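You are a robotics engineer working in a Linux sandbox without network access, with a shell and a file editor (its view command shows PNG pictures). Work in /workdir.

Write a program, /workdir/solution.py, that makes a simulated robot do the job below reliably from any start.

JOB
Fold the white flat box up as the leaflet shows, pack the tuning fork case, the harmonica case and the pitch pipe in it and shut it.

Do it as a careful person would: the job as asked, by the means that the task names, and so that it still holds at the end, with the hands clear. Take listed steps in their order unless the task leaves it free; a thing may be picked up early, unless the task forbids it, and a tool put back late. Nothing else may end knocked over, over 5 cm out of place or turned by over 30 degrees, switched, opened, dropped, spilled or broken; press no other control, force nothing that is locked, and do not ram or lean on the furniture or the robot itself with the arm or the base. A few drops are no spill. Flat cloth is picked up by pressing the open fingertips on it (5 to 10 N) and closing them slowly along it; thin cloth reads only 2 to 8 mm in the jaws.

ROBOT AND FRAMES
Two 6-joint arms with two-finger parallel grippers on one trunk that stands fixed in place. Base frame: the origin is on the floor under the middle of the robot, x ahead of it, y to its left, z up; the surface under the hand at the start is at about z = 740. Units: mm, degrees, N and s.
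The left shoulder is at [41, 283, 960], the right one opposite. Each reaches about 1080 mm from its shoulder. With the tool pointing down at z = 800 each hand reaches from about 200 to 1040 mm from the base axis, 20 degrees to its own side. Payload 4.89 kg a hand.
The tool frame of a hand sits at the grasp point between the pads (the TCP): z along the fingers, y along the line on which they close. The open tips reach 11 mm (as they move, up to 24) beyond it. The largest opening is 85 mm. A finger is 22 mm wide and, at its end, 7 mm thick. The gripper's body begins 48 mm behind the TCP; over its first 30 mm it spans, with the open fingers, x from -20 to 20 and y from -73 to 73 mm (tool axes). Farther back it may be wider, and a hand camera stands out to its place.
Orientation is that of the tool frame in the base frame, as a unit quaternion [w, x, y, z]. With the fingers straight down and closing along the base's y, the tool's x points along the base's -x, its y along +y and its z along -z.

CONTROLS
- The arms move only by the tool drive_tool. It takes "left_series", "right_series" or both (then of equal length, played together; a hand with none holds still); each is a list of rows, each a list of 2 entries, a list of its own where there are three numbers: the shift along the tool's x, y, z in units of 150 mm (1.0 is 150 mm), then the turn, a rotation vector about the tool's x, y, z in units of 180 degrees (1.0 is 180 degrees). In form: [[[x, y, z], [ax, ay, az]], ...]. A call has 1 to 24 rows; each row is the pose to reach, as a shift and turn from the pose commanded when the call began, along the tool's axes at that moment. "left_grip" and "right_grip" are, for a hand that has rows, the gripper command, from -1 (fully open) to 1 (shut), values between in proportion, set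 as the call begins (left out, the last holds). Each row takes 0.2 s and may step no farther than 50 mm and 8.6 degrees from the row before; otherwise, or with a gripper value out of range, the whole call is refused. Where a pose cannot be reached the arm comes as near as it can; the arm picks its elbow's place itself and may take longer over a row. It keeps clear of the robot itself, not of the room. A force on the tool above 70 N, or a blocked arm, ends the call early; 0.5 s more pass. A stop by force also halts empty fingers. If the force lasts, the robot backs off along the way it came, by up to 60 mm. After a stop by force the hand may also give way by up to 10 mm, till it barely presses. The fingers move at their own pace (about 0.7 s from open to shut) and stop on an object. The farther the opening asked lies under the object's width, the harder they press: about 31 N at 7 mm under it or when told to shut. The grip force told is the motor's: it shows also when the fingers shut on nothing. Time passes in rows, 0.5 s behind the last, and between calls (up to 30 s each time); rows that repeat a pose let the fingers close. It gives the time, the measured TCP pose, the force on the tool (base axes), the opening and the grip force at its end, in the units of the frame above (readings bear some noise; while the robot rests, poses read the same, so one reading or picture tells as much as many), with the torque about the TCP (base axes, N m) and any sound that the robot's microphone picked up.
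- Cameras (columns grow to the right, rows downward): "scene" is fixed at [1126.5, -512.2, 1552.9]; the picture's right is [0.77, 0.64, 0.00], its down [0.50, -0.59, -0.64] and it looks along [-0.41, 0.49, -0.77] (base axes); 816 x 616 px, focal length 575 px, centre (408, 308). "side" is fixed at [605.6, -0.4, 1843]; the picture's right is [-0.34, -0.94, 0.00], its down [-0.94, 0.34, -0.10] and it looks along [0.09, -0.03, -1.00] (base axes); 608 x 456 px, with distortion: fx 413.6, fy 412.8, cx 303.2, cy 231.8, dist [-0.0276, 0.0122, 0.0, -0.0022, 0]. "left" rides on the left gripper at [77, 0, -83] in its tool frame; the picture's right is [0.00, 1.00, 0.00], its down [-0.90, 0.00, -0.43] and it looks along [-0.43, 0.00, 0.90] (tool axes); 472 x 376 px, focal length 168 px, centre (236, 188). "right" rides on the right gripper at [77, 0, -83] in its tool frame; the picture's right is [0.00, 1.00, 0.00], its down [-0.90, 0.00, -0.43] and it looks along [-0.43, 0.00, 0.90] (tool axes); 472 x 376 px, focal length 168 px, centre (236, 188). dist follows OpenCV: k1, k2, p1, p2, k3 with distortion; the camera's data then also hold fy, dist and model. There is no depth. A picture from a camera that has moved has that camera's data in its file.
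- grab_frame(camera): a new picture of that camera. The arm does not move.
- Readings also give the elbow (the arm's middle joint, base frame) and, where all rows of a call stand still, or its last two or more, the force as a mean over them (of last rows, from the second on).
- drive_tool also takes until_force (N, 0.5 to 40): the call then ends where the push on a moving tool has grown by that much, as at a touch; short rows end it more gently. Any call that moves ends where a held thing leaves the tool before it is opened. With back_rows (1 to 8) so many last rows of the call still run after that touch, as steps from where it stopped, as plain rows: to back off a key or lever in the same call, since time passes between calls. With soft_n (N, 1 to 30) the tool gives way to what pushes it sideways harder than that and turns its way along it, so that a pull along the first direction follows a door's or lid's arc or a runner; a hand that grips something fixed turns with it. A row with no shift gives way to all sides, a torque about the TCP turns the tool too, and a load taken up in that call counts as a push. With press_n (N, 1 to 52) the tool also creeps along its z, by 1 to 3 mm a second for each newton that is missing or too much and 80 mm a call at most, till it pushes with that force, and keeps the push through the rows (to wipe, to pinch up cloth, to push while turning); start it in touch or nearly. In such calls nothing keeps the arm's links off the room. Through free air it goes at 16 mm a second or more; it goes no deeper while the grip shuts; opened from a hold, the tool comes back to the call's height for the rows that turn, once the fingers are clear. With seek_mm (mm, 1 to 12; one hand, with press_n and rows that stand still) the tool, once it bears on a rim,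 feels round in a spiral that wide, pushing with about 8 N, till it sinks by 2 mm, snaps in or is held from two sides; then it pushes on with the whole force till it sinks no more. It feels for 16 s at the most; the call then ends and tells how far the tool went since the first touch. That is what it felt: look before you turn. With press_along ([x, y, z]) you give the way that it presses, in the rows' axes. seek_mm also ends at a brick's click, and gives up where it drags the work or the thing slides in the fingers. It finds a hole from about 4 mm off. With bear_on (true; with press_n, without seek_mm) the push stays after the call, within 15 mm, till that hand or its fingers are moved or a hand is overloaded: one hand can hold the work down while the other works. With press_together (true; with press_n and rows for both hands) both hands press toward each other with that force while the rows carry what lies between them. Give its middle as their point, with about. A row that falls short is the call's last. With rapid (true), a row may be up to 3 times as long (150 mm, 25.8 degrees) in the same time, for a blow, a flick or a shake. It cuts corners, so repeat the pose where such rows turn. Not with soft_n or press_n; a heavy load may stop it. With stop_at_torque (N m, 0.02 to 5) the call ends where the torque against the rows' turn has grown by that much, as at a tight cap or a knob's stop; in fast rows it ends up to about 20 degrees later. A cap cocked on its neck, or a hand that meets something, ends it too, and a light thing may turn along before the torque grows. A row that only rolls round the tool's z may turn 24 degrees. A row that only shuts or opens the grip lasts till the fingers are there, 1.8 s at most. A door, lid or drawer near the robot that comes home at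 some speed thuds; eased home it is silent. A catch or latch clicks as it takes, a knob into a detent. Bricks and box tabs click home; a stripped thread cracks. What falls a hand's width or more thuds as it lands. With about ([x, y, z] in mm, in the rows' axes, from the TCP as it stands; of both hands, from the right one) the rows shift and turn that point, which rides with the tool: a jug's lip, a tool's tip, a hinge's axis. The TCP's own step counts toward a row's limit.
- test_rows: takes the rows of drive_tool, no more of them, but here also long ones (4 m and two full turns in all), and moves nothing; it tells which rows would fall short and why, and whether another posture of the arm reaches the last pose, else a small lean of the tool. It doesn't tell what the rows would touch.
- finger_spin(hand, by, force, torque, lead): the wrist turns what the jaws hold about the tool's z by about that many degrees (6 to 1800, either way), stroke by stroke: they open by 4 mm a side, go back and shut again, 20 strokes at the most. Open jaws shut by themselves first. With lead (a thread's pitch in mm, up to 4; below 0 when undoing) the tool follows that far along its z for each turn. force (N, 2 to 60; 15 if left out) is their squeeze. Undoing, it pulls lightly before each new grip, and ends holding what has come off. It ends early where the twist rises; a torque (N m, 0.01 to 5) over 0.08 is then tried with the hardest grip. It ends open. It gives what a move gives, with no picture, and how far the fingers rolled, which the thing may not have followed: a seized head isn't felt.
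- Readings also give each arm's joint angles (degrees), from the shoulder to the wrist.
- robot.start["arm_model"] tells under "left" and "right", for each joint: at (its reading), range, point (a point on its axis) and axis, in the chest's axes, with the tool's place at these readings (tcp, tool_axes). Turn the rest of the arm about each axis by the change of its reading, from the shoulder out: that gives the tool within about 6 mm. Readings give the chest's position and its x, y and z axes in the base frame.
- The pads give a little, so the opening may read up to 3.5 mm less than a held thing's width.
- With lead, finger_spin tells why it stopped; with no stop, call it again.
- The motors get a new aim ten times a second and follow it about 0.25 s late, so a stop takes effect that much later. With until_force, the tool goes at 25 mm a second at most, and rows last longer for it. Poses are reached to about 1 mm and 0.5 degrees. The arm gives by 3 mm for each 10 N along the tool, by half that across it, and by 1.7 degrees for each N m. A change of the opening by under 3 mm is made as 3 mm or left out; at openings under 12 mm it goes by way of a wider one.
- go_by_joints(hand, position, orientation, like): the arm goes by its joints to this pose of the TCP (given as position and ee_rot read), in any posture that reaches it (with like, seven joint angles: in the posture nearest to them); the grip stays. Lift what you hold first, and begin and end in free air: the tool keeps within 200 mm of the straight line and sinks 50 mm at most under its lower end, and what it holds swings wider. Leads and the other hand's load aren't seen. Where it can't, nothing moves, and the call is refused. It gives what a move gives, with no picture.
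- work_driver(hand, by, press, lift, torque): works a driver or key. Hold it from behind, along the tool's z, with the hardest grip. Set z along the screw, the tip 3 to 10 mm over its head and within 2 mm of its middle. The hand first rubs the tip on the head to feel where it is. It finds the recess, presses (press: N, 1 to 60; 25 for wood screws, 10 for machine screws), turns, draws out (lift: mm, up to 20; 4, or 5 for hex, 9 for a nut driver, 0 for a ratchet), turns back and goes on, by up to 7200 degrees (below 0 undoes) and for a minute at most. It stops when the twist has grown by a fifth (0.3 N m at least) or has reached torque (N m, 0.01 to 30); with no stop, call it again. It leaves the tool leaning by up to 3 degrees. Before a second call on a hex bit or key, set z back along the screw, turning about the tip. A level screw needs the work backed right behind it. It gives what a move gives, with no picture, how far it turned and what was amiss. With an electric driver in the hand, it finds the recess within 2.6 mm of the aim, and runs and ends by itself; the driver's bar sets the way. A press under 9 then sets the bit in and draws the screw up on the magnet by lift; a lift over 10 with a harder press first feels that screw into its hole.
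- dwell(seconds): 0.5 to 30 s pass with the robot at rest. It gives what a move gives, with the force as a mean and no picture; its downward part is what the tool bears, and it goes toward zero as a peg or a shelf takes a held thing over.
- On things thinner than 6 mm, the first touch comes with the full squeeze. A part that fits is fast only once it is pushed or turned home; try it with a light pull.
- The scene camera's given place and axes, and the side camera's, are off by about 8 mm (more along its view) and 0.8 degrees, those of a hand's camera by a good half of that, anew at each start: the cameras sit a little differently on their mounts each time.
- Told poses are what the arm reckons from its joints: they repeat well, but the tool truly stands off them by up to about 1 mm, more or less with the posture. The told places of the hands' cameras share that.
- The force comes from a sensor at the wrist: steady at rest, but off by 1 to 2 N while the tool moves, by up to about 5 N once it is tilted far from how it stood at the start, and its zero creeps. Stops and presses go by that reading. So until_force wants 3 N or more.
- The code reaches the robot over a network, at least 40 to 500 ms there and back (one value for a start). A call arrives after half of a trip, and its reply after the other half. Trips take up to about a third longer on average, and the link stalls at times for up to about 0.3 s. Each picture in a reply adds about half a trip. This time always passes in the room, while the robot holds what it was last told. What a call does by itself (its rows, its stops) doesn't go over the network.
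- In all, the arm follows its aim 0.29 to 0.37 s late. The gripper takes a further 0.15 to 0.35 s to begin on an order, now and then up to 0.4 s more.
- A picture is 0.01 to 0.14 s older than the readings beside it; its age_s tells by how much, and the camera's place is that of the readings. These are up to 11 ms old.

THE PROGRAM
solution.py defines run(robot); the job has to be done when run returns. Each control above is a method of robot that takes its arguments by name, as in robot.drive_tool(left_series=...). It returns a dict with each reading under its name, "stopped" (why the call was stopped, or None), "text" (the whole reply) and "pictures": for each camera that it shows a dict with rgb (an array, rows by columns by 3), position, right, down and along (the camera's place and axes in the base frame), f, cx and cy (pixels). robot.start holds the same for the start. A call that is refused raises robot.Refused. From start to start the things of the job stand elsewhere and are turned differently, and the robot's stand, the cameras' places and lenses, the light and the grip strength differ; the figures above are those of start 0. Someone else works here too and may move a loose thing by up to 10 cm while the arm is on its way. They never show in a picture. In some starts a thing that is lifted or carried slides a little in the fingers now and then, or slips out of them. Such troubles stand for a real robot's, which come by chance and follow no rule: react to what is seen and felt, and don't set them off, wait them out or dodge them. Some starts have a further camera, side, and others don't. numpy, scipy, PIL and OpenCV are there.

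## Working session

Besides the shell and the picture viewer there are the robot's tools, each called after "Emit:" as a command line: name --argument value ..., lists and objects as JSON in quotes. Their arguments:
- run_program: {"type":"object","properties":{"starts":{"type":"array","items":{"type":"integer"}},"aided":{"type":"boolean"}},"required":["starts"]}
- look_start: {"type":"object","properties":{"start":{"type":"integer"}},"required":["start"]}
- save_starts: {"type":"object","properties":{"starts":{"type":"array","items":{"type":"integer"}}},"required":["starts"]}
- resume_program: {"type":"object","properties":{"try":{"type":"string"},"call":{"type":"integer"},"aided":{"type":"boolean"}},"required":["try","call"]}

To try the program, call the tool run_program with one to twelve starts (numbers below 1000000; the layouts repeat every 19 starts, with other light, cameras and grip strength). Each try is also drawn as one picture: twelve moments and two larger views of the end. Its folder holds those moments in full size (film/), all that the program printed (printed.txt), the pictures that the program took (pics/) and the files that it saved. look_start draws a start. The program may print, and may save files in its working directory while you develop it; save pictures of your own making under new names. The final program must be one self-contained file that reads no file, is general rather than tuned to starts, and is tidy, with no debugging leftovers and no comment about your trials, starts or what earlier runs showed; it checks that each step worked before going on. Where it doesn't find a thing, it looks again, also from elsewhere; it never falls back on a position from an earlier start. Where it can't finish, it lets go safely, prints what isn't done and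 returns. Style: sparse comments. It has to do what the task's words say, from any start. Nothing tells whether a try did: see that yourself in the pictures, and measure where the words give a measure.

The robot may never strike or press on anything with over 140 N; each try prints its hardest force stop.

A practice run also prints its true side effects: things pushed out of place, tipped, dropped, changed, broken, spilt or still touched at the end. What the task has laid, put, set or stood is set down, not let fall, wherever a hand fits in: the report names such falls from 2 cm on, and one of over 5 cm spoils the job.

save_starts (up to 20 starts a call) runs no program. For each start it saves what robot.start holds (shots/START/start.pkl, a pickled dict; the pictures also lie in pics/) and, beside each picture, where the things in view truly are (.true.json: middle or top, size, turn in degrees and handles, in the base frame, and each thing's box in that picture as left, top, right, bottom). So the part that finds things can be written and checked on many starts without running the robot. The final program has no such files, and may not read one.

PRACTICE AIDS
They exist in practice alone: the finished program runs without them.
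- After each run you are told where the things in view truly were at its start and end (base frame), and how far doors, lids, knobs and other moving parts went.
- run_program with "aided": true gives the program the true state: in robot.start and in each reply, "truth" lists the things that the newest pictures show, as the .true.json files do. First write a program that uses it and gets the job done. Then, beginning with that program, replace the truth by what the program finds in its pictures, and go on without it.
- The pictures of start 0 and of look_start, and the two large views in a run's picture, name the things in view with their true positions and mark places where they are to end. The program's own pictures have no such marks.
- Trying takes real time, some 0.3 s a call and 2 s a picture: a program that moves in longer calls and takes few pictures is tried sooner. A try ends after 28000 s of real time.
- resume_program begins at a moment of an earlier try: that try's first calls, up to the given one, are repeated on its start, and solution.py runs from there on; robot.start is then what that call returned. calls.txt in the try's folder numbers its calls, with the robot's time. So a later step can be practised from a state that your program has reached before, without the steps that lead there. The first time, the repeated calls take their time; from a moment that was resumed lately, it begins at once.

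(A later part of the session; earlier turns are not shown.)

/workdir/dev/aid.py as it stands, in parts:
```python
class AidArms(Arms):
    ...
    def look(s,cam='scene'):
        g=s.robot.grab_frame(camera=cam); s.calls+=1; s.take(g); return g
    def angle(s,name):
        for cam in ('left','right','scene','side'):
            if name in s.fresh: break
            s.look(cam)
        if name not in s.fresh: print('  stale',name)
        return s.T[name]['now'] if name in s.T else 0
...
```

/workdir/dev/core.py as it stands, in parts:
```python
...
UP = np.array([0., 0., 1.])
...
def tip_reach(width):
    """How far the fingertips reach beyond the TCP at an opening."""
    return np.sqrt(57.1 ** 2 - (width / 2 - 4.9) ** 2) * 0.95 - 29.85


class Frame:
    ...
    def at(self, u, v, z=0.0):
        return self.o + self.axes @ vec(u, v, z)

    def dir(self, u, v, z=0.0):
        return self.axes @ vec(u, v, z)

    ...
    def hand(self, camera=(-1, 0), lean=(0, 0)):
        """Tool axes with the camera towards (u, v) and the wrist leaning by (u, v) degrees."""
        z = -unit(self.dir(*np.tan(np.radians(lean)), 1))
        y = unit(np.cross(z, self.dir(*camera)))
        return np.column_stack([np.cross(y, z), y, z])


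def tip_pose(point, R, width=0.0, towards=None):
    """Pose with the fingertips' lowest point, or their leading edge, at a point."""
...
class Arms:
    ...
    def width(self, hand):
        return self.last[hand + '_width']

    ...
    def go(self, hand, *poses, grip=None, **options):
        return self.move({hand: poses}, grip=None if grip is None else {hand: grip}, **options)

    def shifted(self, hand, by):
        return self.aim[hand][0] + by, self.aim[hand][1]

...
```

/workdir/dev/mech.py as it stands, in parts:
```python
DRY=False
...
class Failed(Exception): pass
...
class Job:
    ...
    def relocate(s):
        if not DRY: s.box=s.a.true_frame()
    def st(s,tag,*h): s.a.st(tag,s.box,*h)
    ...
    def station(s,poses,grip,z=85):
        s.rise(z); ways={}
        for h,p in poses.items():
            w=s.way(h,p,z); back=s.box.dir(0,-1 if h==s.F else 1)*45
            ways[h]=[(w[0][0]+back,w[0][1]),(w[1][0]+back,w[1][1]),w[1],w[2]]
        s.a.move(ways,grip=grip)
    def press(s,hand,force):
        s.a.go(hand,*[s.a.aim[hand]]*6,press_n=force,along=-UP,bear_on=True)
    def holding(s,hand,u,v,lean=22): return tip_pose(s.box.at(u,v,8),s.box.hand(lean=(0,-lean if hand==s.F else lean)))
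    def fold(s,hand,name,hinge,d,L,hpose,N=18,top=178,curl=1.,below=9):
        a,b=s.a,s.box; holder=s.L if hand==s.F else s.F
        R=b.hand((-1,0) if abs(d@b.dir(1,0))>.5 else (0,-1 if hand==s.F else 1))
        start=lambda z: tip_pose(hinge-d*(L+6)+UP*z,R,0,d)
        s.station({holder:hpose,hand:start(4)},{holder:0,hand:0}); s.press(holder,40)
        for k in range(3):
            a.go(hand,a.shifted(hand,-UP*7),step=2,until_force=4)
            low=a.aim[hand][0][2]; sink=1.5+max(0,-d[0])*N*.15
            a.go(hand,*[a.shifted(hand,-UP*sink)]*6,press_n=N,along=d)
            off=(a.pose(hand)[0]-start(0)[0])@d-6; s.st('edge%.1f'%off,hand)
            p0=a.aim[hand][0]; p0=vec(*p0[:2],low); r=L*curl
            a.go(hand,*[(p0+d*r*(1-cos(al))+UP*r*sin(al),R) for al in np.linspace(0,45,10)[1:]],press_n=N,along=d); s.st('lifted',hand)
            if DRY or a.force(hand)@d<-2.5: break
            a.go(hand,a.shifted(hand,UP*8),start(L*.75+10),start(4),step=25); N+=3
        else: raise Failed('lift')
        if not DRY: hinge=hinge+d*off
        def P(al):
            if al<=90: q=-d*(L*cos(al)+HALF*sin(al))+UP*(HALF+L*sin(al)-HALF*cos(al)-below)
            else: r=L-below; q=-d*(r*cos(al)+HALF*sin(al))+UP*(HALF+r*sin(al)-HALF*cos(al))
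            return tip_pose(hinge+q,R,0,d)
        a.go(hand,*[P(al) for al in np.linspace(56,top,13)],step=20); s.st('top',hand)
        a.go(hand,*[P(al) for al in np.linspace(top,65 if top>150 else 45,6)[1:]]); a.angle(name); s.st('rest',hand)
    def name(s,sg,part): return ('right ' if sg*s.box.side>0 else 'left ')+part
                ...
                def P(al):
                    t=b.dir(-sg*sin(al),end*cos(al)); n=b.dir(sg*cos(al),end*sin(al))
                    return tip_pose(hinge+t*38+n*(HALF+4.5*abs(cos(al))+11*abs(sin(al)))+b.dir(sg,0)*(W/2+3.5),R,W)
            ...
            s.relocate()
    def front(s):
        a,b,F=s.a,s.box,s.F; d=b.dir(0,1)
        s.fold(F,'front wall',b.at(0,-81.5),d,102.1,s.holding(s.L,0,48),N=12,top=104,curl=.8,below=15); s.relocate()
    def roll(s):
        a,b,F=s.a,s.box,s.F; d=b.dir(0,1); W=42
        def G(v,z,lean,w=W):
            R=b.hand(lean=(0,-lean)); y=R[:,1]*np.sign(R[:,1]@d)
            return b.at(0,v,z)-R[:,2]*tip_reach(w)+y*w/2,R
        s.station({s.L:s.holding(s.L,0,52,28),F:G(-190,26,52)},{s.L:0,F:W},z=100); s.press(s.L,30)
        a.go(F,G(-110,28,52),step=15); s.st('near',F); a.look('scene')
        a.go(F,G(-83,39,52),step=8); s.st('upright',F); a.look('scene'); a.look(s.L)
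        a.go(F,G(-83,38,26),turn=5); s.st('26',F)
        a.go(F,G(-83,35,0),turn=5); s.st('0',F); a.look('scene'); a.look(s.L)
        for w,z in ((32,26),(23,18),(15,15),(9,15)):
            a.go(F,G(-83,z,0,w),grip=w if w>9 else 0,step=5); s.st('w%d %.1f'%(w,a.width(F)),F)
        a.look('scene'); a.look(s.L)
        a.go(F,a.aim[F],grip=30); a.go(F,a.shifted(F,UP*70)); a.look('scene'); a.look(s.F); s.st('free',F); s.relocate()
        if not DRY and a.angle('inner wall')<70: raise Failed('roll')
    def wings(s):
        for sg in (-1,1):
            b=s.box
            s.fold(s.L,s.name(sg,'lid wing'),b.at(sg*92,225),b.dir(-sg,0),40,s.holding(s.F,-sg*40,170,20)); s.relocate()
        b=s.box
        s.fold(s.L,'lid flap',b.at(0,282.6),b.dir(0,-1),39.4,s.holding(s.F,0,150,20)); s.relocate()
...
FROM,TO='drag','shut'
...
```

Emit:
run_program --starts '[15,2]' --aided true

```text
start 15: the program ran to its end; ended at 173 s after 83 calls; force stops 0; side effects: music carton is still touched; music carton inner is still touched; picture: runs/011_start15/film.png
truly, at the start (base frame, mm): white flat box middle [747.0, -39.0, 741.0], turned 12.0 degrees; tuning fork case middle [679.0, 365.0, 750.0], turned 150.0 degrees; white flat box inside top [747.0, -38.0, 743.0], turned 12.0 degrees; harmonica case middle [703.0, -301.0, 752.0], turned -176.0 degrees; pitch pipe middle [877.0, -372.0, 749.0], turned -166.0 degrees; white flat box left front ear middle [652.0, -170.0, 741.0], turned to -0.0 degrees (shut 90.0, open 0.0); white flat box left lid wing middle [595.0, 142.0, 741.0], turned to 0.0 degrees (shut 90.0, open 0.0); white flat box left back ear middle [607.0, 38.0, 741.0], turned to 0.0 degrees (shut 90.0, open 0.0); white flat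 box lid middle [704.0, 162.0, 741.0], turned to 0.0 degrees (shut 90.0, open 0.0); white flat box left side middle [629.0, -65.0, 741.0], turned to 0.0 degrees (shut 90.0, open 0.0); white flat box inner wall middle [781.0, -196.0, 741.0], turned to 0.0 degrees (shut 90.0, open 0.0); white flat box lid flap middle [684.0, 256.0, 741.0], turned to 0.0 degrees (shut 90.0, open 0.0); white flat box wall top middle [775.0, -170.0, 741.0], turned to -0.0 degrees (shut 90.0, open 0.0); white flat box back wall middle [725.0, 64.0, 741.0], turned to -0.0 degrees (shut 90.0, open 0.0); white flat box front wall middle [769.0, -143.0, 741.0], turned to -0.0 degrees (shut 90.0, open 0.0); white flat box right lid wing middle [811.0, 188.0, 741.0], turned to 0.0 degrees (shut 90.0, open 0.0)
truly, at the end (base frame, mm): white flat box middle [691.0, -49.0, 741.0], turned 4.0 degrees; tuning fork case middle [679.0, 365.0, 750.0], turned 150.0 degrees; white flat box inside top [691.0, -48.0, 743.0], turned 4.0 degrees; harmonica case middle [703.0, -301.0, 752.0], turned -176.0 degrees; pitch pipe middle [877.0, -372.0, 749.0], turned -166.0 degrees; white flat box inner wall middle [697.0, -145.0, 814.0], turned to 1.5 degrees (shut 90.0, open 0.0); white flat box back wall middle [684.0, 56.0, 742.0], turned to 0.2 degrees (shut 90.0, open 0.0); white flat box wall top middle [697.0, -152.0, 788.0], turned to 40.3 degrees (shut 90.0, open 0.0); white flat box right back ear middle [761.0, 32.0, 771.0], turned to 93.7 degrees (shut 90.0, open 0.0); white flat box left back ear middle [610.0, 23.0, 771.0], turned to 92.3 degrees (shut 90.0, open 0.0); white flat box front wall middle [696.0, -142.0, 763.0], turned to 63.1 degrees (shut 90.0, open 0.0); white flat box left front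 ear middle [621.0, -131.0, 772.0], turned to 92.4 degrees (shut 90.0, open 0.0); white flat box right front ear middle [768.0, -122.0, 771.0], turned to 91.9 degrees (shut 90.0, open 0.0); white flat box right side middle [792.0, -43.0, 765.0], turned to 77.8 degrees (shut 90.0, open 0.0); white flat box left side middle [588.0, -56.0, 765.0], turned to 75.4 degrees (shut 90.0, open 0.0); white flat box lid middle [678.0, 157.0, 742.0], turned to -0.2 degrees (shut 90.0, open 0.0)
truly, parts that move: white flat box left front ear turns from 90 (shut) to 0 (open) degrees: -0 at the start, -75 to 172 on the way, 92.4 at the end; white flat box left lid wing turns from 90 (shut) to 0 (open) degrees: 0 at the start, 0 to 0.1 on the way, 0.1 at the end; white flat box left back ear turns from 90 (shut) to 0 (open) degrees: 0 at the start, -75 to 172 on the way, 92.3 at the end; white flat box lid turns from 90 (shut) to 0 (open) degrees: 0 at the start, -0.2 to 0 on the way, -0.2 at the end; white flat box left side turns from 90 (shut) to 0 (open) degrees: 0 at the start, 0 to 160.9 on the way, 75.4 at the end; white flat box inner wall turns from 90 (shut) to 0 (open) degrees: 0 at the start, -0.4 to 14.9 on the way, 1.5 at the end; white flat box lid flap turns from 90 (shut) to 0 (open) degrees: 0 at the start, 0 to 0.1 on the way, 0.1 at the end; white flat box wall top turns from 90 (shut) to 0 (open) degrees: -0 at the start, -0.8 to 70.5 on the way, 40.3 at the end
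42.8  43.3] F[-3.4  0.5  1.9] | lbe=-37 lfe=92 ls=82 rbe=-36 rfe=172 rs=90 d[0.8 0.4] -0.1
w9.2      #41 t98 l[-94.   42.8  43.3] F[ 2.7 -0.3  0.5] | lbe=172 lfe=92 ls=89 rbe=-36 rfe=92 rs=82 d[-0.8  0.6] 0.2
w9.2      #46 t110 l[94.  43.5 43.2] F[-4.3 -0.4  1. ] | lbe=92 lfe=92 ls=79 rbe=172 rfe=92 rs=89 d[0.1 0.5] 0.1
== front 48
edge0.9   #53 t126 r[  -0.3 -193.7   23.5] F[ -0.7 -10.6   3.7] | lbe=92 lfe=92 ls=79 rbe=94 rfe=92 rs=79 d[ 0.6 -0.6] -0.1
lifted    #54 t129 r[  -0.6 -174.    81.2] F[-0.3  0.4  0.3] | fw=1 lbe=92 lfe=92 ls=79 rbe=94 rfe=92 rs=79 wt=-1 d[ 0.8 -0.4] -0.1
edge1.0   #57 t136 r[   1.6 -193.6   23.8] F[ -0.  -14.7   6. ] | fw=1 lbe=92 lfe=92 ls=79 rbe=94 rfe=92 rs=79 wt=-1 d[ 1.1 -0.4] -0.5
lifted    #58 t139 r[   2.  -172.9   81.7] F[ 1.  -6.5  3. ] | fw=25 iw=12 lbe=92 lfe=92 ls=79 rbe=94 rfe=92 rs=79 wt=13 d[ 1.5 -0.1] -0.2
top       #59 t142 r[ -1.  -71.  111.4] F[-0.1 -2.3  1.3] | fw=93 iw=6 lbe=92 lfe=103 ls=79 rbe=94 rfe=104 rs=79 wt=21 d[ 1.5 -0.1] -0.2
rest      #60 t144 r[   0.1 -164.7   81.2] F[-0.6  0.3  0.7] | fw=45 iw=1 lbe=92 lfe=92 ls=79 rbe=94 rfe=92 rs=79 wt=11 d[ 1.5 -0.1] -0.2
== roll 60
near      #64 t155 r[  -0.6 -115.1   58.2] F[ 0.6 -2.  -0.9] | fw=88 iw=1 lbe=92 lfe=92 ls=79 rbe=94 rfe=92 rs=79 wt=12 d[-0.4  0.3] -0.2
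upright   #66 t157 r[ -0.8 -87.9  69.4] F[ 0.2 -3.2 -2. ] | fw=94 iw=3 lbe=92 lfe=113 ls=78 rbe=94 rfe=114 rs=79 wt=17 d[-0.4  0.3] -0.2
26        #69 t161 r[ -0.  -73.9  69.7] F[-0.6 -2.5  4.8] | fw=96 iw=9 lbe=92 lfe=122 ls=77 rbe=94 rfe=126 rs=78 wt=27 d[-0.4  0.3] -0.2
0         #70 t163 r[  0.4 -61.2  59.5] F[ 0.8 -1.9  5.6] | fw=98 iw=12 lbe=92 lfe=130 ls=74 rbe=94 rfe=140 rs=77 wt=44 d[-0.4  0.3] -0.2
w32 41.6  #73 t165 r[  0.1 -66.3  59.6] F[-3.4 -1.6 22.6] | fw=92 iw=14 lbe=92 lfe=113 ls=72 rbe=94 rfe=109 rs=76 wt=49 d[0.  0.3] 0.0
w23 43.3  #74 t166 r[  0.6 -69.3  55.6] F[-4.4 -0.6 27.7] | fw=88 iw=15 lbe=92 lfe=110 ls=73 rbe=94 rfe=106 rs=76 wt=57 d[0.  0.3] 0.0
w15 44.3  #75 t167 r[  0.7 -74.4  52.1] F[-5.1 -1.  27.9] | fw=81 iw=15 lbe=92 lfe=107 ls=75 rbe=94 rfe=102 rs=77 wt=66 d[0.3 0.3] 0.1
w9 44.3   #76 t168 r[  0.5 -77.7  51.4] F[-5.  -2.  24.8] | fw=77 iw=15 lbe=92 lfe=104 ls=75 rbe=94 rfe=100 rs=78 wt=70 d[0.4 0.3] -0.1
  ! #80 ['stopped in row 2 (right hand): the held thing left the tool; the commanded pose is now the measured one']
free      #82 t172 r[ -0.9 -78.3 109.1] F[-0.1 -0.2  0.2] | fw=63 iw=2 lbe=92 lfe=92 ls=75 rbe=94 rfe=92 rs=78 wt=40 d[0.6 0.2] -0.2
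FAIL roll

start 2: the program ran to its end; ended at 165 s after 75 calls; force stops 0; side effects: music carton is still touched; music carton inner is still touched; picture: runs/011_start2/film.png
truly, at the start (base frame, mm): white flat box middle [616.0, 74.0, 741.0], turned 179.0 degrees; tuning fork case middle [705.0, 345.0, 750.0], turned 167.0 degrees; white flat box inside top [616.0, 72.0, 743.0], turned 179.0 degrees; harmonica case middle [853.0, -453.0, 752.0], turned 176.0 degrees; pitch pipe middle [597.0, -407.0, 749.0], turned 2.0 degrees; white flat box lid flap middle [611.0, -229.0, 741.0], turned to 0.0 degrees (shut 90.0, open 0.0); white flat box lid middle [613.0, -133.0, 741.0], turned to 0.0 degrees (shut 90.0, open 0.0); white flat box left lid wing middle [723.0, -138.0, 741.0], turned to 0.0 degrees (shut 90.0, open 0.0); white flat box inner wall middle [618.0, 234.0, 741.0], turned to 0.0 degrees (shut 90.0, open 0.0); white flat box wall top middle [618.0, 207.0, 741.0], turned to -0.0 degrees (shut 90.0, open 0.0); white flat box right lid wing middle [502.0, -134.0, 741.0], turned to 0.0 degrees (shut 90.0, open 0.0); white flat box front wall middle [618.0, 179.0, 741.0], turned to -0.0 degrees (shut 90.0, open 0.0); white flat box left front ear middle [738.0, 179.0, 741.0], turned to -0.0 degrees (shut 90.0, open 0.0); white flat box back wall middle [614.0, -32.0, 741.0], turned to -0.0 degrees (shut 90.0, open 0.0); white flat box left back ear middle [735.0, -34.0, 741.0], turned to 0.0 degrees (shut 90.0, open 0.0); white flat box right front ear middle [497.0, 183.0, 741.0], turned to -0.0 degrees (shut 90.0, open 0.0)
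truly, at the end (base frame, mm): white flat box middle [575.0, 71.0, 741.0], turned -180.0 degrees; tuning fork case middle [705.0, 345.0, 750.0], turned 167.0 degrees; white flat box inside top [575.0, 69.0, 743.0], turned -180.0 degrees; harmonica case middle [853.0, -453.0, 752.0], turned 176.0 degrees; pitch pipe middle [597.0, -407.0, 749.0], turned 2.0 degrees; white flat box inner wall middle [575.0, 170.0, 809.0], turned to 4.0 degrees (shut 90.0, open 0.0); white flat box back wall middle [575.0, -35.0, 742.0], turned to 0.1 degrees (shut 90.0, open 0.0); white flat box wall top middle [575.0, 179.0, 784.0], turned to 51.6 degrees (shut 90.0, open 0.0); white flat box left back ear middle [647.0, -6.0, 769.0], turned to 92.1 degrees (shut 90.0, open 0.0); white flat box right back ear middle [503.0, -6.0, 768.0], turned to 92.5 degrees (shut 90.0, open 0.0); white flat box front wall middle [575.0, 167.0, 761.0], turned to 54.9 degrees (shut 90.0, open 0.0); white flat box right front ear middle [505.0, 148.0, 768.0], turned to 92.5 degrees (shut 90.0, open 0.0); white flat box left front ear middle [645.0, 148.0, 769.0], turned to 92.0 degrees (shut 90.0, open 0.0); white flat box left side middle [674.0, 71.0, 765.0], turned to 83.0 degrees (shut 90.0, open 0.0); white flat box right side middle [476.0, 71.0, 766.0], turned to 84.0 degrees (shut 90.0, open 0.0); white flat box lid middle [575.0, -135.0, 742.0], turned to -0.1 degrees (shut 90.0, open 0.0)
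truly, parts that move: white flat box lid flap turns from 90 (shut) to 0 (open) degrees: 0 at the start, 0 to 0 on the way, 0 at the end; white flat box lid turns from 90 (shut) to 0 (open) degrees: 0 at the start, -0.1 to 0 on the way, -0.1 at the end; white flat box left lid wing turns from 90 (shut) to 0 (open) degrees: 0 at the start, 0 to 0.1 on the way, 0.1 at the end; white flat box inner wall turns from 90 (shut) to 0 (open) degrees: 0 at the start, 0 to 12.6 on the way, 4 at the end; white flat box wall top turns from 90 (shut) to 0 (open) degrees: -0 at the start, -0 to 90 on the way, 51.6 at the end; white flat box right lid wing turns from 90 (shut) to 0 (open) degrees: 0 at the start, 0 to 0.1 on the way, 0.1 at the end; white flat box front wall turns from 90 (shut) to 0 (open) degrees: -0 at the start, -0 to 94.8 on the way, 54.9 at the end; white flat box left front ear turns from 90 (shut) to 0 (open) degrees: -0 at the start, -43.5 to 172 on the way, 92 at the end
=172 rs=89 d[ 0.4 -0. ] 0.1
w9.6      #30 t73 l[ 94.7 -43.   42.7] F[-1.1  0.   0.9] | lbe=-37 lfe=172 ls=90 rbe=-38 rfe=92 rs=79 d[ 1.4 -0.2] 0.1
w9.6      #37 t89 r[-94.1  43.4  43.1] F[ 1.5 -0.1  0.3] | lbe=-37 lfe=92 ls=82 rbe=172 rfe=92 rs=89 d[-0.1  0.7] -0.0
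w9.6      #42 t101 r[93.6 43.1 43.3] F[-3.6  0.8  0.8] | lbe=172 lfe=92 ls=89 rbe=92 rfe=92 rs=80 d[0.1 0.7] -0.1
== front 44
edge0.8   #49 t116 l[  -1.5 -193.8   24.3] F[-0.9 -9.1  4.3] | lbe=92 lfe=92 ls=80 rbe=92 rfe=92 rs=80 d[ 0.3 -0.5] 0.1
lifted    #50 t119 l[  -1.2 -175.    80.9] F[ 0.1 -3.7 -0.4] | fw=24 iw=11 lbe=92 lfe=92 ls=80 rbe=92 rfe=92 rs=80 wt=12 d[ 0.6 -0.5] 0.1
top       #51 t123 l[ -0.1 -71.3 111. ] F[-0.4 -1.2  2.5] | fw=81 iw=12 lbe=92 lfe=92 ls=80 rbe=92 rfe=92 rs=80 wt=37 d[ 0.7 -0.5] 0.3
rest      #52 t125 l[   0.5 -164.    81.4] F[-0.3 -0.1  0.1] | fw=39 iw=4 lbe=92 lfe=92 ls=80 rbe=92 rfe=92 rs=80 wt=18 d[ 1.1 -0.5] 0.1
== roll 52
near      #56 t137 l[  -0.5 -113.8   58.2] F[ 0.7 -1.9  2.9] | fw=86 iw=4 lbe=92 lfe=92 ls=80 rbe=92 rfe=92 rs=80 wt=22 d[-0.4  0.7] 0.3
upright   #58 t139 l[  0.1 -87.5  69.7] F[-0.3 -3.   2.3] | fw=93 iw=8 lbe=92 lfe=108 ls=80 rbe=92 rfe=108 rs=80 wt=30 d[-0.4  0.7] 0.3
26        #61 t143 l[  0.2 -73.4  69.1] F[ 1.2 -1.6  4.9] | fw=95 iw=13 lbe=92 lfe=119 ls=78 rbe=92 rfe=123 rs=79 wt=55 d[0.  0.3] 0.0
0         #62 t146 l[  0.3 -61.7  60.3] F[ 0.9 -3.7  5.9] | fw=94 iw=12 lbe=92 lfe=121 ls=81 rbe=92 rfe=122 rs=82 wt=66 d[0.  0.3] 0.0
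w32 41.6  #65 t149 l[  0.9 -66.6  53.5] F[ 0.7 -3.8  9.5] | fw=93 iw=10 lbe=92 lfe=113 ls=81 rbe=92 rfe=114 rs=82 wt=64 d[0.  0.3] 0.0
  ! #66 ['stopped in row 2 (left hand): the held thing left the tool; the commanded pose is now the measured one']
w23 43.5  #66 t151 l[  0.9 -69.1  46.9] F[ 0.5 -1.7  3.5] | fw=89 iw=11 lbe=92 lfe=108 ls=84 rbe=92 rfe=108 rs=84 wt=74 d[0.3 0.3] -0.1
  ! #67 ['stopped in row 2 (left hand): the held thing left the tool; the commanded pose is now the measured one']
w15 44.5  #67 t153 l[  1.1 -73.6  43.1] F[ 0.1 -0.1  4.4] | fw=83 iw=10 lbe=92 lfe=100 ls=87 rbe=92 rfe=100 rs=87 wt=83 d[0.3 0.3] -0.1
w9 45.1   #68 t154 l[  1.1 -77.7  40.6] F[1.1 1.1 6.6] | fw=78 iw=11 lbe=92 lfe=95 ls=88 rbe=92 rfe=94 rs=88 wt=90 d[0.5 0.3] 0.0
  ! #72 ['stopped in row 2 (left hand): the held thing left the tool; the commanded pose is now the measured one']
free      #74 t163 l[ -0.3 -79.1 107.2] F[-0.5 -0.1  0. ] | fw=55 iw=4 lbe=92 lfe=92 ls=83 rbe=92 rfe=92 rs=84 wt=52 d[0.6 0.3] 0.3
FAIL roll
```

```bash
cd /workdir; grep -v '^w9' runs/011_start2/printed.txt | head -14 | cut -c1-150; ls runs/011_start2/pics | tail -32 | grep png | tr '\n' ' '; python3 - <<'E'
import glob,cv2,numpy as np
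f=[x for x in sorted(glob.glob('runs/011_start2/pics/*_right.png'))][-3:]+[x for x in sorted(glob.glob('runs/011_start15/pics/*_left.png'))][-3:]
print(f)
im=[cv2.imread(x) for x in f]
cv2.imwrite('dev/m1.png',np.vstack([np.hstack(im[:3]),np.hstack(im[3:])]))
E
```

```text
== drag 0
dragged   #3 t8 l[ -1.6 -45.1  27.5] F[ 4.3 -2.1 14.9] r[ 19.8 234.8  27.6] F[ 5.7  1.5 15.2] |  d[ 9.  -0.4] -0.4
== sides 4
edge4.5   #9 t19 l[-151.2  -25.4   19.8] F[-15.2  -2.1   3.1] |  d[ 3.6 -0.2] -0.3
lifted    #10 t22 l[-135.9  -25.6   55.9] F[-6.2 -1.7  0.1] | rs=48 d[ 4.2 -0.2] -0.4
top       #11 t26 l[-64.7 -24.2  39.2] F[-14.6  -3.2  27. ] | rbe=-78 rfe=-78 rs=162 d[ 4.3 -0.2] -0.4
rest      #12 t28 l[-123.7  -25.9   56.7] F[-0.1  0.5  0. ] | rbe=-38 rfe=-38 rs=83 d[ 4.4 -0.2] -0.4
edge2.6   #17 t39 l[153.1 -25.   24.2] F[15.2  1.9  4.8] | rbe=-38 rfe=-38 rs=83 d[-1.6  0. ] 0.3
lifted    #18 t42 l[139.8 -25.8  57.7] F[10.1 -1.6  3.5] | ls=44 rbe=-38 rfe=-38 rs=83 d[-2.4 -0.8] 0.4
top       #19 t46 l[ 70.3 -24.4  44.5] F[ 9.7 -2.4 34.2] | lbe=-43 lfe=-44 ls=152 rbe=-38 rfe=-38 rs=83 d[-2.4 -0.8] 0.4
rest      #20 t48 l[120.6 -25.5  52. ] F[-0.3 -0.1  0.3] | lbe=-37 lfe=-37 ls=82 rbe=-38 rfe=-38 rs=83 d[-2.2 -0.8] 0.5
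== ears 20
== front 44
edge0.8   #49 t116 l[  -1.5 -193.8   24.3] F[-0.9 -9.1  4.3] | lbe=92 lfe=92 ls=80 rbe=92 rfe=92 rs=80 d[ 0.3 -0.5] 0.1
000_left.png 000_right.png 000_scene.png 000_side.png 076_scene.png 078_scene.png 079_right.png 082_scene.png 083_right.png 089_scene.png 090_right.png 094_scene.png 095_left.png 096_scene.png ['runs/011_start2/pics/079_right.png', 'runs/011_start2/pics/083_right.png', 'runs/011_start2/pics/090_right.png', 'runs/011_start15/pics/090_left.png', 'runs/011_start15/pics/094_left.png', 'runs/011_start15/pics/100_left.png']
```

View /workdir/dev/m1.png

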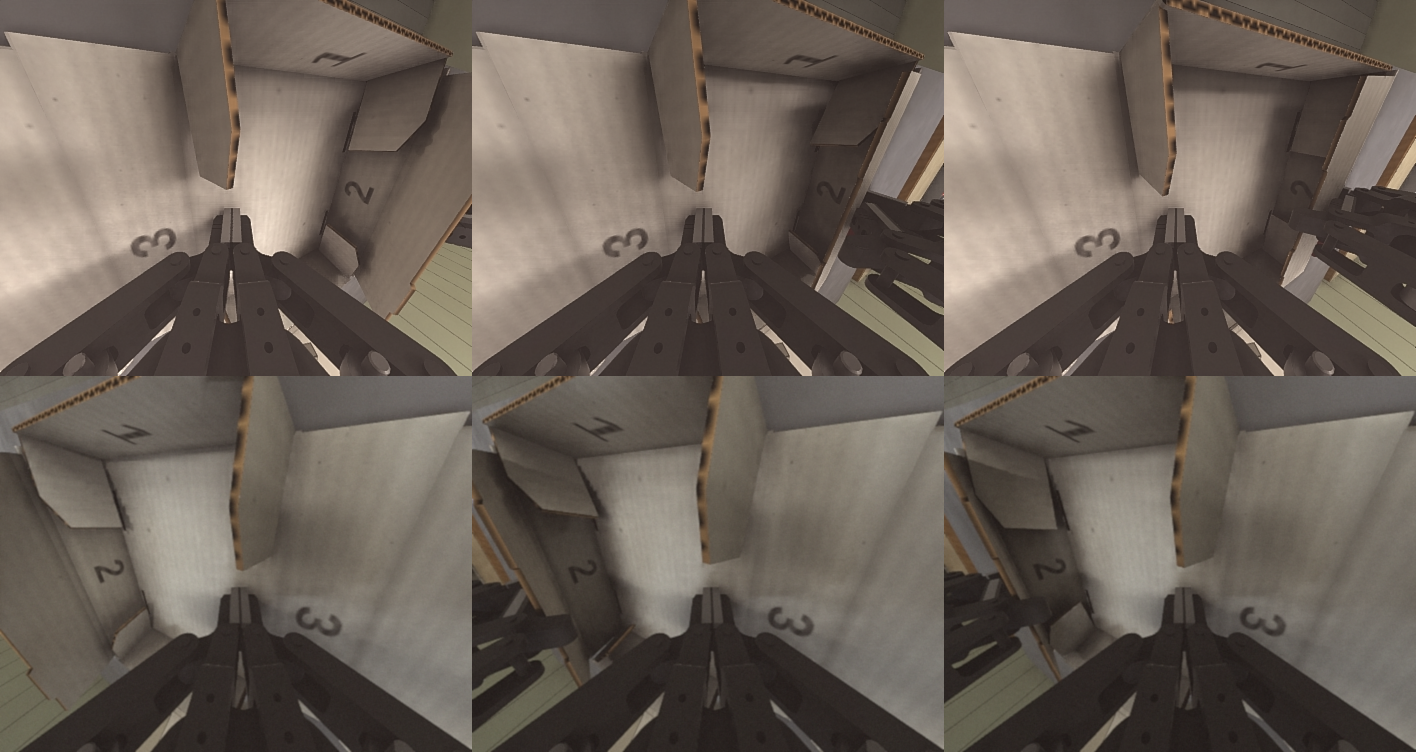

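```bash
cd /workdir && python3 - <<'E'
import glob,cv2,numpy as np
def c(f,x0,y0,x1,y1,s): return cv2.resize((255*(cv2.imread(f)[y0:y1,x0:x1]/255.)**.65).astype('u1'),None,fx=s,fy=s,interpolation=cv2.INTER_CUBIC)
a=[c('runs/011_start2/pics/%s_right.png'%n,320,100,472,330,3) for n in ('079','083','090')]
cv2.imwrite('dev/m1.png',np.hstack(a))
a=[cv2.imread('runs/011_start2/pics/%s_scene.png'%n) for n in ('082','089')]
cv2.imwrite('dev/m2.png',np.hstack(a))
E
```

```text
(no output)
```

View /workdir/dev/m1.png

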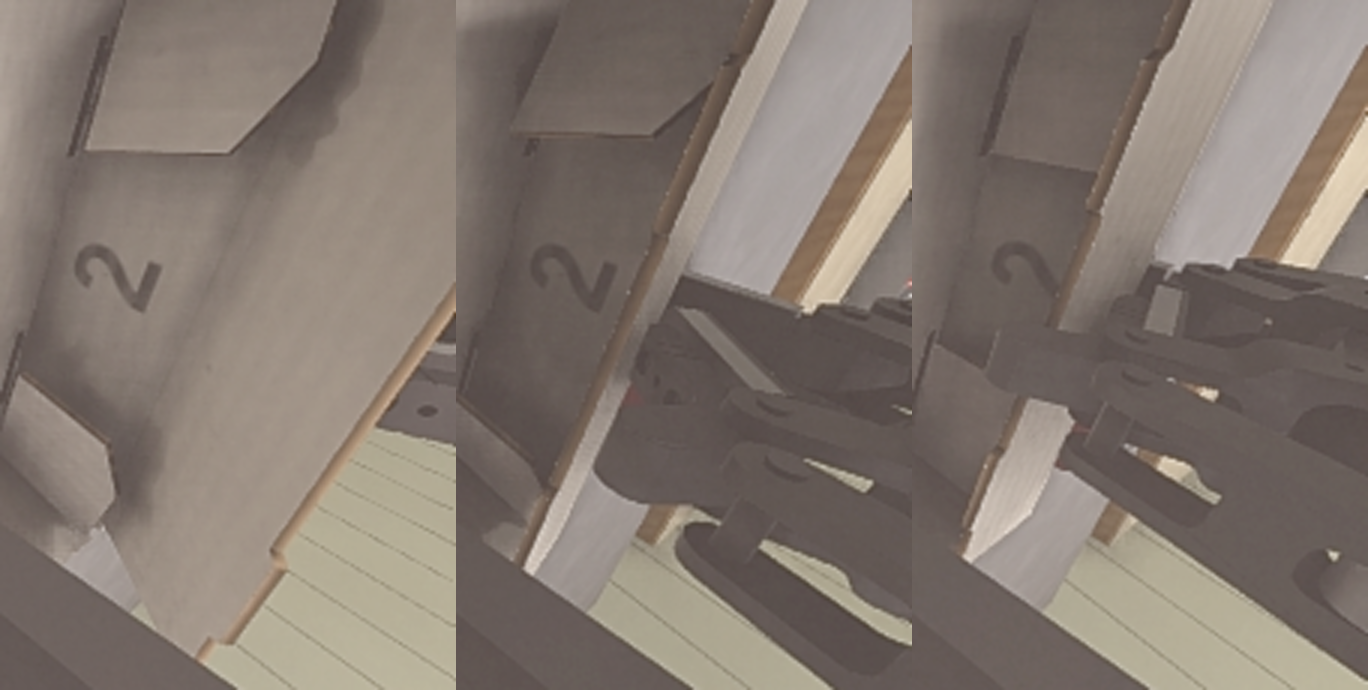

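View /workdir/dev/m2.png

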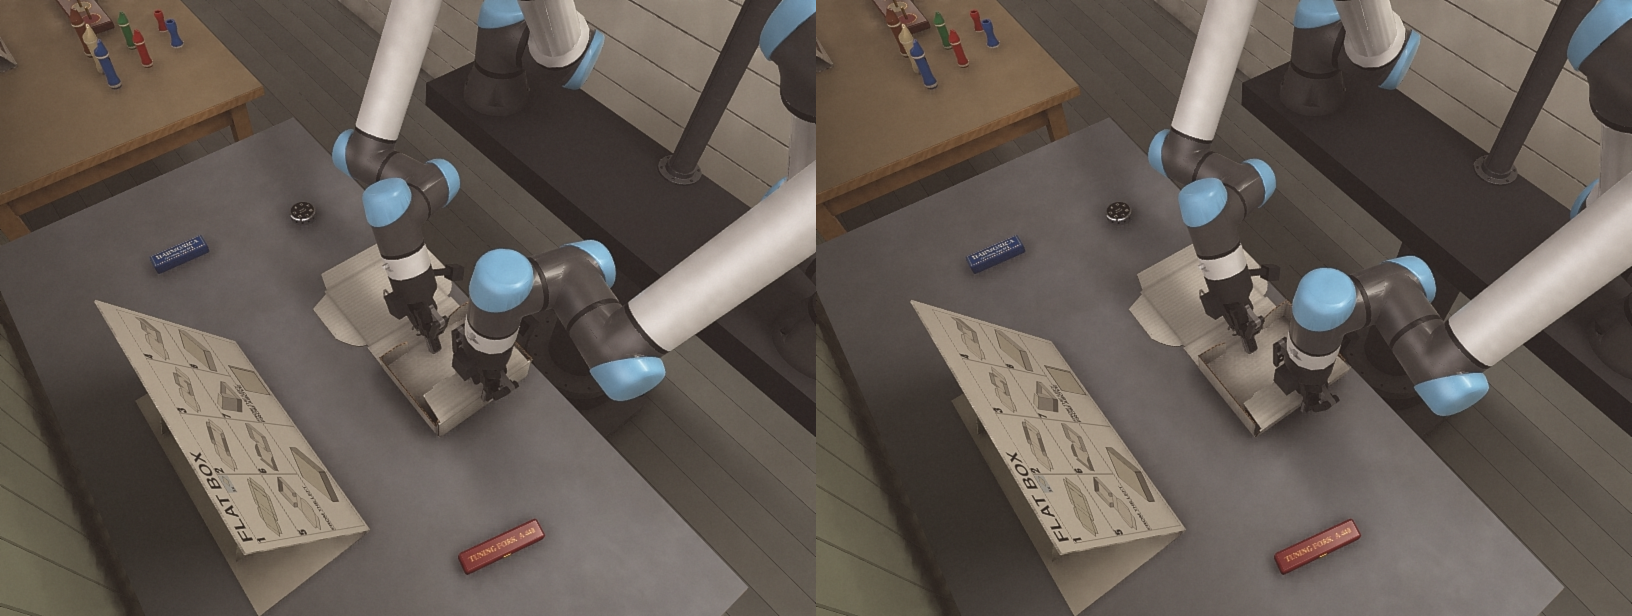

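```bash
cd /workdir && python3 - <<'E'
s=open('dev/mech.py').read()
a=s.index("    def front(s):"); b=s.index("    def wings(s):")
s=s[:a]+'''    def front(s):
        a,b,F=s.a,s.box,s.F; d=b.dir(0,1)
        s.fold(F,'front wall',b.at(0,-81.5),d,102.1,s.holding(s.L,0,52,30),N=14,top=90,curl=.8,below=13,back=False)
        R=a.aim[F][1]; P=lambda v,z: tip_pose(b.at(0,v,z),R,0,d)
        for way in ([(-73,88),(-63,85),(-54,79)],[(-47,72),(-41,65)],[(-32,58),(-22,52)],[(-20,44),(-21,37)],[(-23,31),(-26,26)]):
            a.go(F,*[P(*q) for q in way],step=6); s.st('%d %d'%way[-1],F)
        a.look('scene'); a.look(s.L)
        a.go(F,P(-22,45),P(-32,75),P(-60,110),step=10); a.angle('inner wall'); s.st('rest',F); a.look(s.L); s.relocate()
    def roll(s):
        a,b,F=s.a,s.box,s.F; d=b.dir(0,1)
        def G(v,z,lean,w):
            R=b.hand(lean=(0,-lean)); y=R[:,1]*np.sign(R[:,1]@d)
            return b.at(0,v,z)-R[:,2]*tip_reach(w)+y*w/2,R
        s.station({s.L:s.holding(s.L,0,62,32),F:G(-160,50,58,84)},{s.L:0,F:84},z=100); s.press(s.L,30)
        a.go(F,G(-112,22,58,84),G(-96,24,52,84),step=10); s.st('near',F)
        a.go(F,G(-85,26,36,84),step=5,turn=4); s.st('upright',F); a.look('scene'); a.look(s.L)
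        for t,w,z in ((34,72,26),(31,66,26),(26,61,25),(21,56,23),(17,50,21),(14,44,20),(11,37,19),(8,30,18),(4,23,17),(0,16,16),(0,9,16)):
            a.go(F,G(-84.5 if w>12 else -83,z,t,w),grip=w if w>9 else 0); s.st('w%d %.1f'%(w,a.width(F)),F)
            if w in (56,37): a.look(s.L)
        a.look('scene'); a.look(s.L)
        a.go(F,a.aim[F],grip=30); a.go(F,a.shifted(F,UP*70)); a.look('scene'); a.look(s.F); s.st('free',F); s.relocate()
        if not DRY and a.angle('inner wall')<70: raise Failed('roll')
'''+s[b:]
s=s.replace("curl=1.,below=9):","curl=1.,below=9,back=True):").replace("        a.go(hand,*[P(al) for al in np.linspace(top,65","        if back: a.go(hand,*[P(al) for al in np.linspace(top,65")
s=s.replace("np.linspace(56,top,13)","np.linspace(56,top,13 if top>150 else 5)")
open('dev/mech.py','w').write(s)
E
cat > dev/b.sh <<'E'
#!/bin/bash
cd /workdir; cat dev/core.py dev/aid.py dev/mech.py | sed "s/^FROM,TO=.*/FROM,TO='$1','$2'/" > solution.py
E
chmod +x dev/b.sh; dev/b.sh drag shut; python3 dev/mock.py 15 2; dev/b.sh front roll; sed -n 43,46p runs/011_start2/calls.txt
```

```text
start 15
 time 280 calls 172
start 2
 time 286 calls 177
43 102.1 s drive_tool
44 103.6 s drive_tool
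45 105.1 s drive_tool
46 110.1 s drive_tool
```

```bash
cd /workdir && grep -n '^FROM,TO' solution.py && ls runs | tail -3
```

```text
346:FROM,TO='front','roll'
010_start15
011_start15
011_start2
```

Emit:
resume_program --try "011_start2" --call 44 --aided true

```text
start 2: the program ran to its end; ended at 176 s after 43 calls; force stops 0; side effects: music carton is still touched; music carton inner is still touched; picture: runs/012_start2/film.png
truly, at the start (base frame, mm): white flat box middle [616.0, 74.0, 741.0], turned 179.0 degrees; tuning fork case middle [705.0, 345.0, 750.0], turned 167.0 degrees; white flat box inside top [616.0, 72.0, 743.0], turned 179.0 degrees; harmonica case middle [853.0, -453.0, 752.0], turned 176.0 degrees; pitch pipe middle [597.0, -407.0, 749.0], turned 2.0 degrees; white flat box lid flap middle [611.0, -229.0, 741.0], turned to 0.0 degrees (shut 90.0, open 0.0); white flat box lid middle [613.0, -133.0, 741.0], turned to 0.0 degrees (shut 90.0, open 0.0); white flat box left lid wing middle [723.0, -138.0, 741.0], turned to 0.0 degrees (shut 90.0, open 0.0); white flat box inner wall middle [618.0, 234.0, 741.0], turned to 0.0 degrees (shut 90.0, open 0.0); white flat box wall top middle [618.0, 207.0, 741.0], turned to -0.0 degrees (shut 90.0, open 0.0); white flat box right lid wing middle [502.0, -134.0, 741.0], turned to 0.0 degrees (shut 90.0, open 0.0); white flat box front wall middle [618.0, 179.0, 741.0], turned to -0.0 degrees (shut 90.0, open 0.0); white flat box left front ear middle [738.0, 179.0, 741.0], turned to -0.0 degrees (shut 90.0, open 0.0); white flat box back wall middle [614.0, -32.0, 741.0], turned to -0.0 degrees (shut 90.0, open 0.0); white flat box left back ear middle [735.0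, -34.0, 741.0], turned to 0.0 degrees (shut 90.0, open 0.0); white flat box right front ear middle [497.0, 183.0, 741.0], turned to -0.0 degrees (shut 90.0, open 0.0)
truly, at the end (base frame, mm): white flat box middle [576.0, 70.0, 741.0], turned -180.0 degrees; tuning fork case middle [705.0, 345.0, 750.0], turned 167.0 degrees; white flat box inside top [576.0, 69.0, 743.0], turned -180.0 degrees; harmonica case middle [853.0, -453.0, 752.0], turned 176.0 degrees; pitch pipe middle [597.0, -407.0, 749.0], turned 2.0 degrees; white flat box back wall middle [576.0, -35.0, 742.0], turned to 0.0 degrees (shut 90.0, open 0.0); white flat box inner wall middle [576.0, 169.0, 812.0], turned to 22.2 degrees (shut 90.0, open 0.0); white flat box wall top middle [576.0, 176.0, 787.0], turned to 26.5 degrees (shut 90.0, open 0.0); white flat box left back ear middle [649.0, -7.0, 769.0], turned to 92.0 degrees (shut 90.0, open 0.0); white flat box right back ear middle [503.0, -7.0, 769.0], turned to 92.5 degrees (shut 90.0, open 0.0); white flat box front wall middle [576.0, 164.0, 762.0], turned to 60.1 degrees (shut 90.0, open 0.0); white flat box left front ear middle [647.0, 148.0, 769.0], turned to 91.9 degrees (shut 90.0, open 0.0); white flat box right front ear middle [505.0, 147.0, 769.0], turned to 92.4 degrees (shut 90.0, open 0.0); white flat box left side middle [676.0, 71.0, 765.0], turned to 82.3 degrees (shut 90.0, open 0.0); white flat box right side middle [476.0, 70.0, 765.0], turned to 82.5 degrees (shut 90.0, open 0.0); white flat box lid middle [576.0, -136.0, 742.0], turned to -0.0 degrees (shut 90.0, open 0.0)
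truly, parts that move: white flat box lid flap turns from 90 (shut) to 0 (open) degrees: 0 at the start, 0 to 0 on the way, 0 at the end; white flat box lid turns from 90 (shut) to 0 (open) degrees: 0 at the start, -0.1 to 0 on the way, -0 at the end; white flat box left lid wing turns from 90 (shut) to 0 (open) degrees: 0 at the start, 0 to 0.1 on the way, 0.1 at the end; white flat box inner wall turns from 90 (shut) to 0 (open) degrees: 0 at the start, 0 to 45.4 on the way, 22.2 at the end; white flat box wall top turns from 90 (shut) to 0 (open) degrees: -0 at the start, -0 to 54.5 on the way, 26.5 at the end; white flat box right lid wing turns from 90 (shut) to 0 (open) degrees: 0 at the start, 0 to 0.1 on the way, 0.1 at the end; white flat box front wall turns from 90 (shut) to 0 (open) degrees: -0 at the start, -0 to 95.1 on the way, 60.1 at the end; white flat box left front ear turns from 90 (shut) to 0 (open) degrees: -0 at the start, -43.5 to 172 on the way, 91.9 at the end
118 ls=79 rbe=92 rfe=118 rs=79 wt=54 d[ 1.1 -0.5] 0.1
-22 52    #10 t127 l[  1.6 -35.5  82.6] F[-0.  -8.7 16.9] | fw=95 iw=33 lbe=92 lfe=120 ls=79 rbe=92 rfe=125 rs=79 wt=47 d[ 1.1 -0.5] 0.1
-21 37    #11 t128 l[  1.6 -35.2  78.8] F[ -7.6 -15.1  44.8] | fw=95 iw=45 lbe=92 lfe=120 ls=80 rbe=92 rfe=125 rs=80 wt=41 d[ 1.4 -0.2] -0.0
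-26 26    #12 t130 l[  1.5 -35.5  77.5] F[-10.3  -3.8  64.7] | fw=94 iw=45 lbe=92 lfe=121 ls=81 rbe=92 rfe=125 rs=81 wt=42 d[ 1.4 -0.2] -0.0
rest      #15 t135 l[  0.9 -70.6 132.8] F[-0.3  0.3 -0.4] | fw=53 iw=22 lbe=92 lfe=92 ls=82 rbe=92 rfe=92 rs=82 wt=27 d[ 1.7 -0.2] 0.3
== roll 16
near      #20 t147 l[  0.8 -79.7  63. ] F[ 1.  -1.2  0.4] | fw=56 iw=22 lbe=92 lfe=92 ls=82 rbe=92 rfe=92 rs=82 wt=27 d[-0.6  0.4] -0.3
upright   #21 t149 l[  0.7 -58.6  58.6] F[ 0.6 -2.5 -0.6] | fw=78 iw=22 lbe=92 lfe=92 ls=82 rbe=92 rfe=92 rs=82 wt=27 d[0.  0.4] 0.0
w72 73.0  #24 t152 l[  0.8 -64.3  58.4] F[ 0.9 -2.6  0.9] | fw=80 iw=22 lbe=92 lfe=92 ls=82 rbe=92 rfe=92 rs=82 wt=27 d[0.  0.4] 0.0
w66 67.2  #25 t154 l[  0.6 -66.   57.3] F[ 1.5 -2.3  0.3] | fw=80 iw=22 lbe=92 lfe=92 ls=82 rbe=92 rfe=92 rs=82 wt=27 d[0.  0.4] 0.0
w61 62.1  #26 t155 l[  0.5 -65.9  54.5] F[ 1.5 -2.5 -0.3] | fw=80 iw=22 lbe=92 lfe=92 ls=82 rbe=92 rfe=92 rs=82 wt=27 d[0.  0.4] 0.0
w56 57.0  #27 t157 l[  0.3 -66.2  50.8] F[ 0.9 -2.6  1.4] | fw=80 iw=22 lbe=92 lfe=92 ls=82 rbe=92 rfe=92 rs=82 wt=27 d[0.  0.7] 0.0
w50 50.9  #29 t159 l[  0.7 -67.7  47.8] F[-0.6 -3.3  0.8] | fw=79 iw=22 lbe=92 lfe=92 ls=82 rbe=92 rfe=92 rs=82 wt=27 d[0.  0.7] 0.0
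w44 45.1  #30 t161 l[  0.9 -70.1  45.9] F[-0.4 -8.3  2.5] | fw=76 iw=24 lbe=92 lfe=92 ls=82 rbe=92 rfe=92 rs=82 wt=27 d[0.1 0.7] 0.2
w37 41.6  #31 t163 l[  0.7 -72.   45.9] F[-1.3 -4.2  4.6] | fw=78 iw=25 lbe=92 lfe=92 ls=82 rbe=92 rfe=92 rs=82 wt=20 d[1.  0.7] -0.0
w30 37.8  #33 t165 l[  1.  -74.   46.1] F[-1.5 -2.6  8.8] | fw=79 iw=23 lbe=92 lfe=92 ls=82 rbe=92 rfe=92 rs=82 wt=19 d[1.  0.7] -0.0
w23 36.5  #34 t166 l[  1.1 -75.1  45.2] F[-2.9 -3.7 10.9] | fw=79 iw=26 lbe=92 lfe=92 ls=82 rbe=92 rfe=92 rs=82 wt=18 d[1.  0.7] -0.0
w16 36.5  #35 t168 l[  1.1 -77.5  43.7] F[-2.3 -3.8 11.5] | fw=77 iw=28 lbe=92 lfe=92 ls=82 rbe=92 rfe=92 rs=82 wt=22 d[1.  0.7] -0.0
w9 35.8   #36 t169 l[  1.1 -79.3  43.3] F[-2.3 -3.2 10.8] | fw=75 iw=29 lbe=92 lfe=92 ls=82 rbe=92 rfe=92 rs=82 wt=24 d[1.  0.7] -0.0
free      #42 t174 l[  1.4 -78.7 109.1] F[-0.9 -0.4  0. ] | fw=60 iw=22 lbe=92 lfe=92 ls=82 rbe=92 rfe=92 rs=82 wt=26 d[1.  0.7] -0.0
FAIL roll
```

```bash
cd /workdir; head -10 runs/012_start2/printed.txt | cut -c1-150; python3 - <<'E'
import glob,cv2,numpy as np
f=sorted(glob.glob('runs/012_start2/pics/*_right.png'))[-6:]
print(f)
im=[cv2.resize((255*(cv2.imread(x)[:330,230:]/255.)**.7).astype('u1'),None,fx=1.1,fy=1.1) for x in f]
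cv2.imwrite('dev/m1.png',np.hstack(im))
E
```

```text
== front 0
edge0.9   #5 t116 l[  -1.4 -193.7   24.1] F[ -2.2 -12.1   7.3] | lbe=92 lfe=92 ls=80 rbe=92 rfe=92 rs=80 d[ 0.3 -0.5] 0.1
lifted    #6 t119 l[  -1.3 -175.2   78.7] F[ 0.2 -5.7  1.3] | fw=20 iw=13 lbe=92 lfe=92 ls=80 rbe=92 rfe=92 rs=80 wt=14 d[ 0.6 -0.5] 0.1
top       #7 t121 l[ -0.2 -92.  115.2] F[-0.  -1.8  1.9] | fw=68 iw=12 lbe=92 lfe=92 ls=80 rbe=92 rfe=92 rs=80 wt=37 d[ 0.7 -0.5] 0.3
-54 79    #8 t123 l[  0.3 -64.6 103.2] F[-0.3 -1.7  3.4] | fw=92 iw=10 lbe=92 lfe=97 ls=80 rbe=92 rfe=97 rs=80 wt=34 d[ 1.1 -0.5] 0.1
-41 65    #9 t125 l[  0.3 -52.2  88.8] F[-0.7 -3.   3.3] | fw=94 iw=12 lbe=92 lfe=118 ls=79 rbe=92 rfe=118 rs=79 wt=54 d[ 1.1 -0.5] 0.1
-22 52    #10 t127 l[  1.6 -35.5  82.6] F[-0.  -8.7 16.9] | fw=95 iw=33 lbe=92 lfe=120 ls=79 rbe=92 rfe=125 rs=79 wt=47 d[ 1.1 -0.5] 0.1
-21 37    #11 t128 l[  1.6 -35.2  78.8] F[ -7.6 -15.1  44.8] | fw=95 iw=45 lbe=92 lfe=120 ls=80 rbe=92 rfe=125 rs=80 wt=41 d[ 1.4 -0.2] -0.0
-26 26    #12 t130 l[  1.5 -35.5  77.5] F[-10.3  -3.8  64.7] | fw=94 iw=45 lbe=92 lfe=121 ls=81 rbe=92 rfe=125 rs=81 wt=42 d[ 1.4 -0.2] -0.0
rest      #15 t135 l[  0.9 -70.6 132.8] F[-0.3  0.3 -0.4] | fw=53 iw=22 lbe=92 lfe=92 ls=82 rbe=92 rfe=92 rs=82 wt=27 d[ 1.7 -0.2] 0.3
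['runs/012_start2/pics/078_right.png', 'runs/012_start2/pics/080_right.png', 'runs/012_start2/pics/089_right.png', 'runs/012_start2/pics/094_right.png', 'runs/012_start2/pics/099_right.png', 'runs/012_start2/pics/106_right.png']
```

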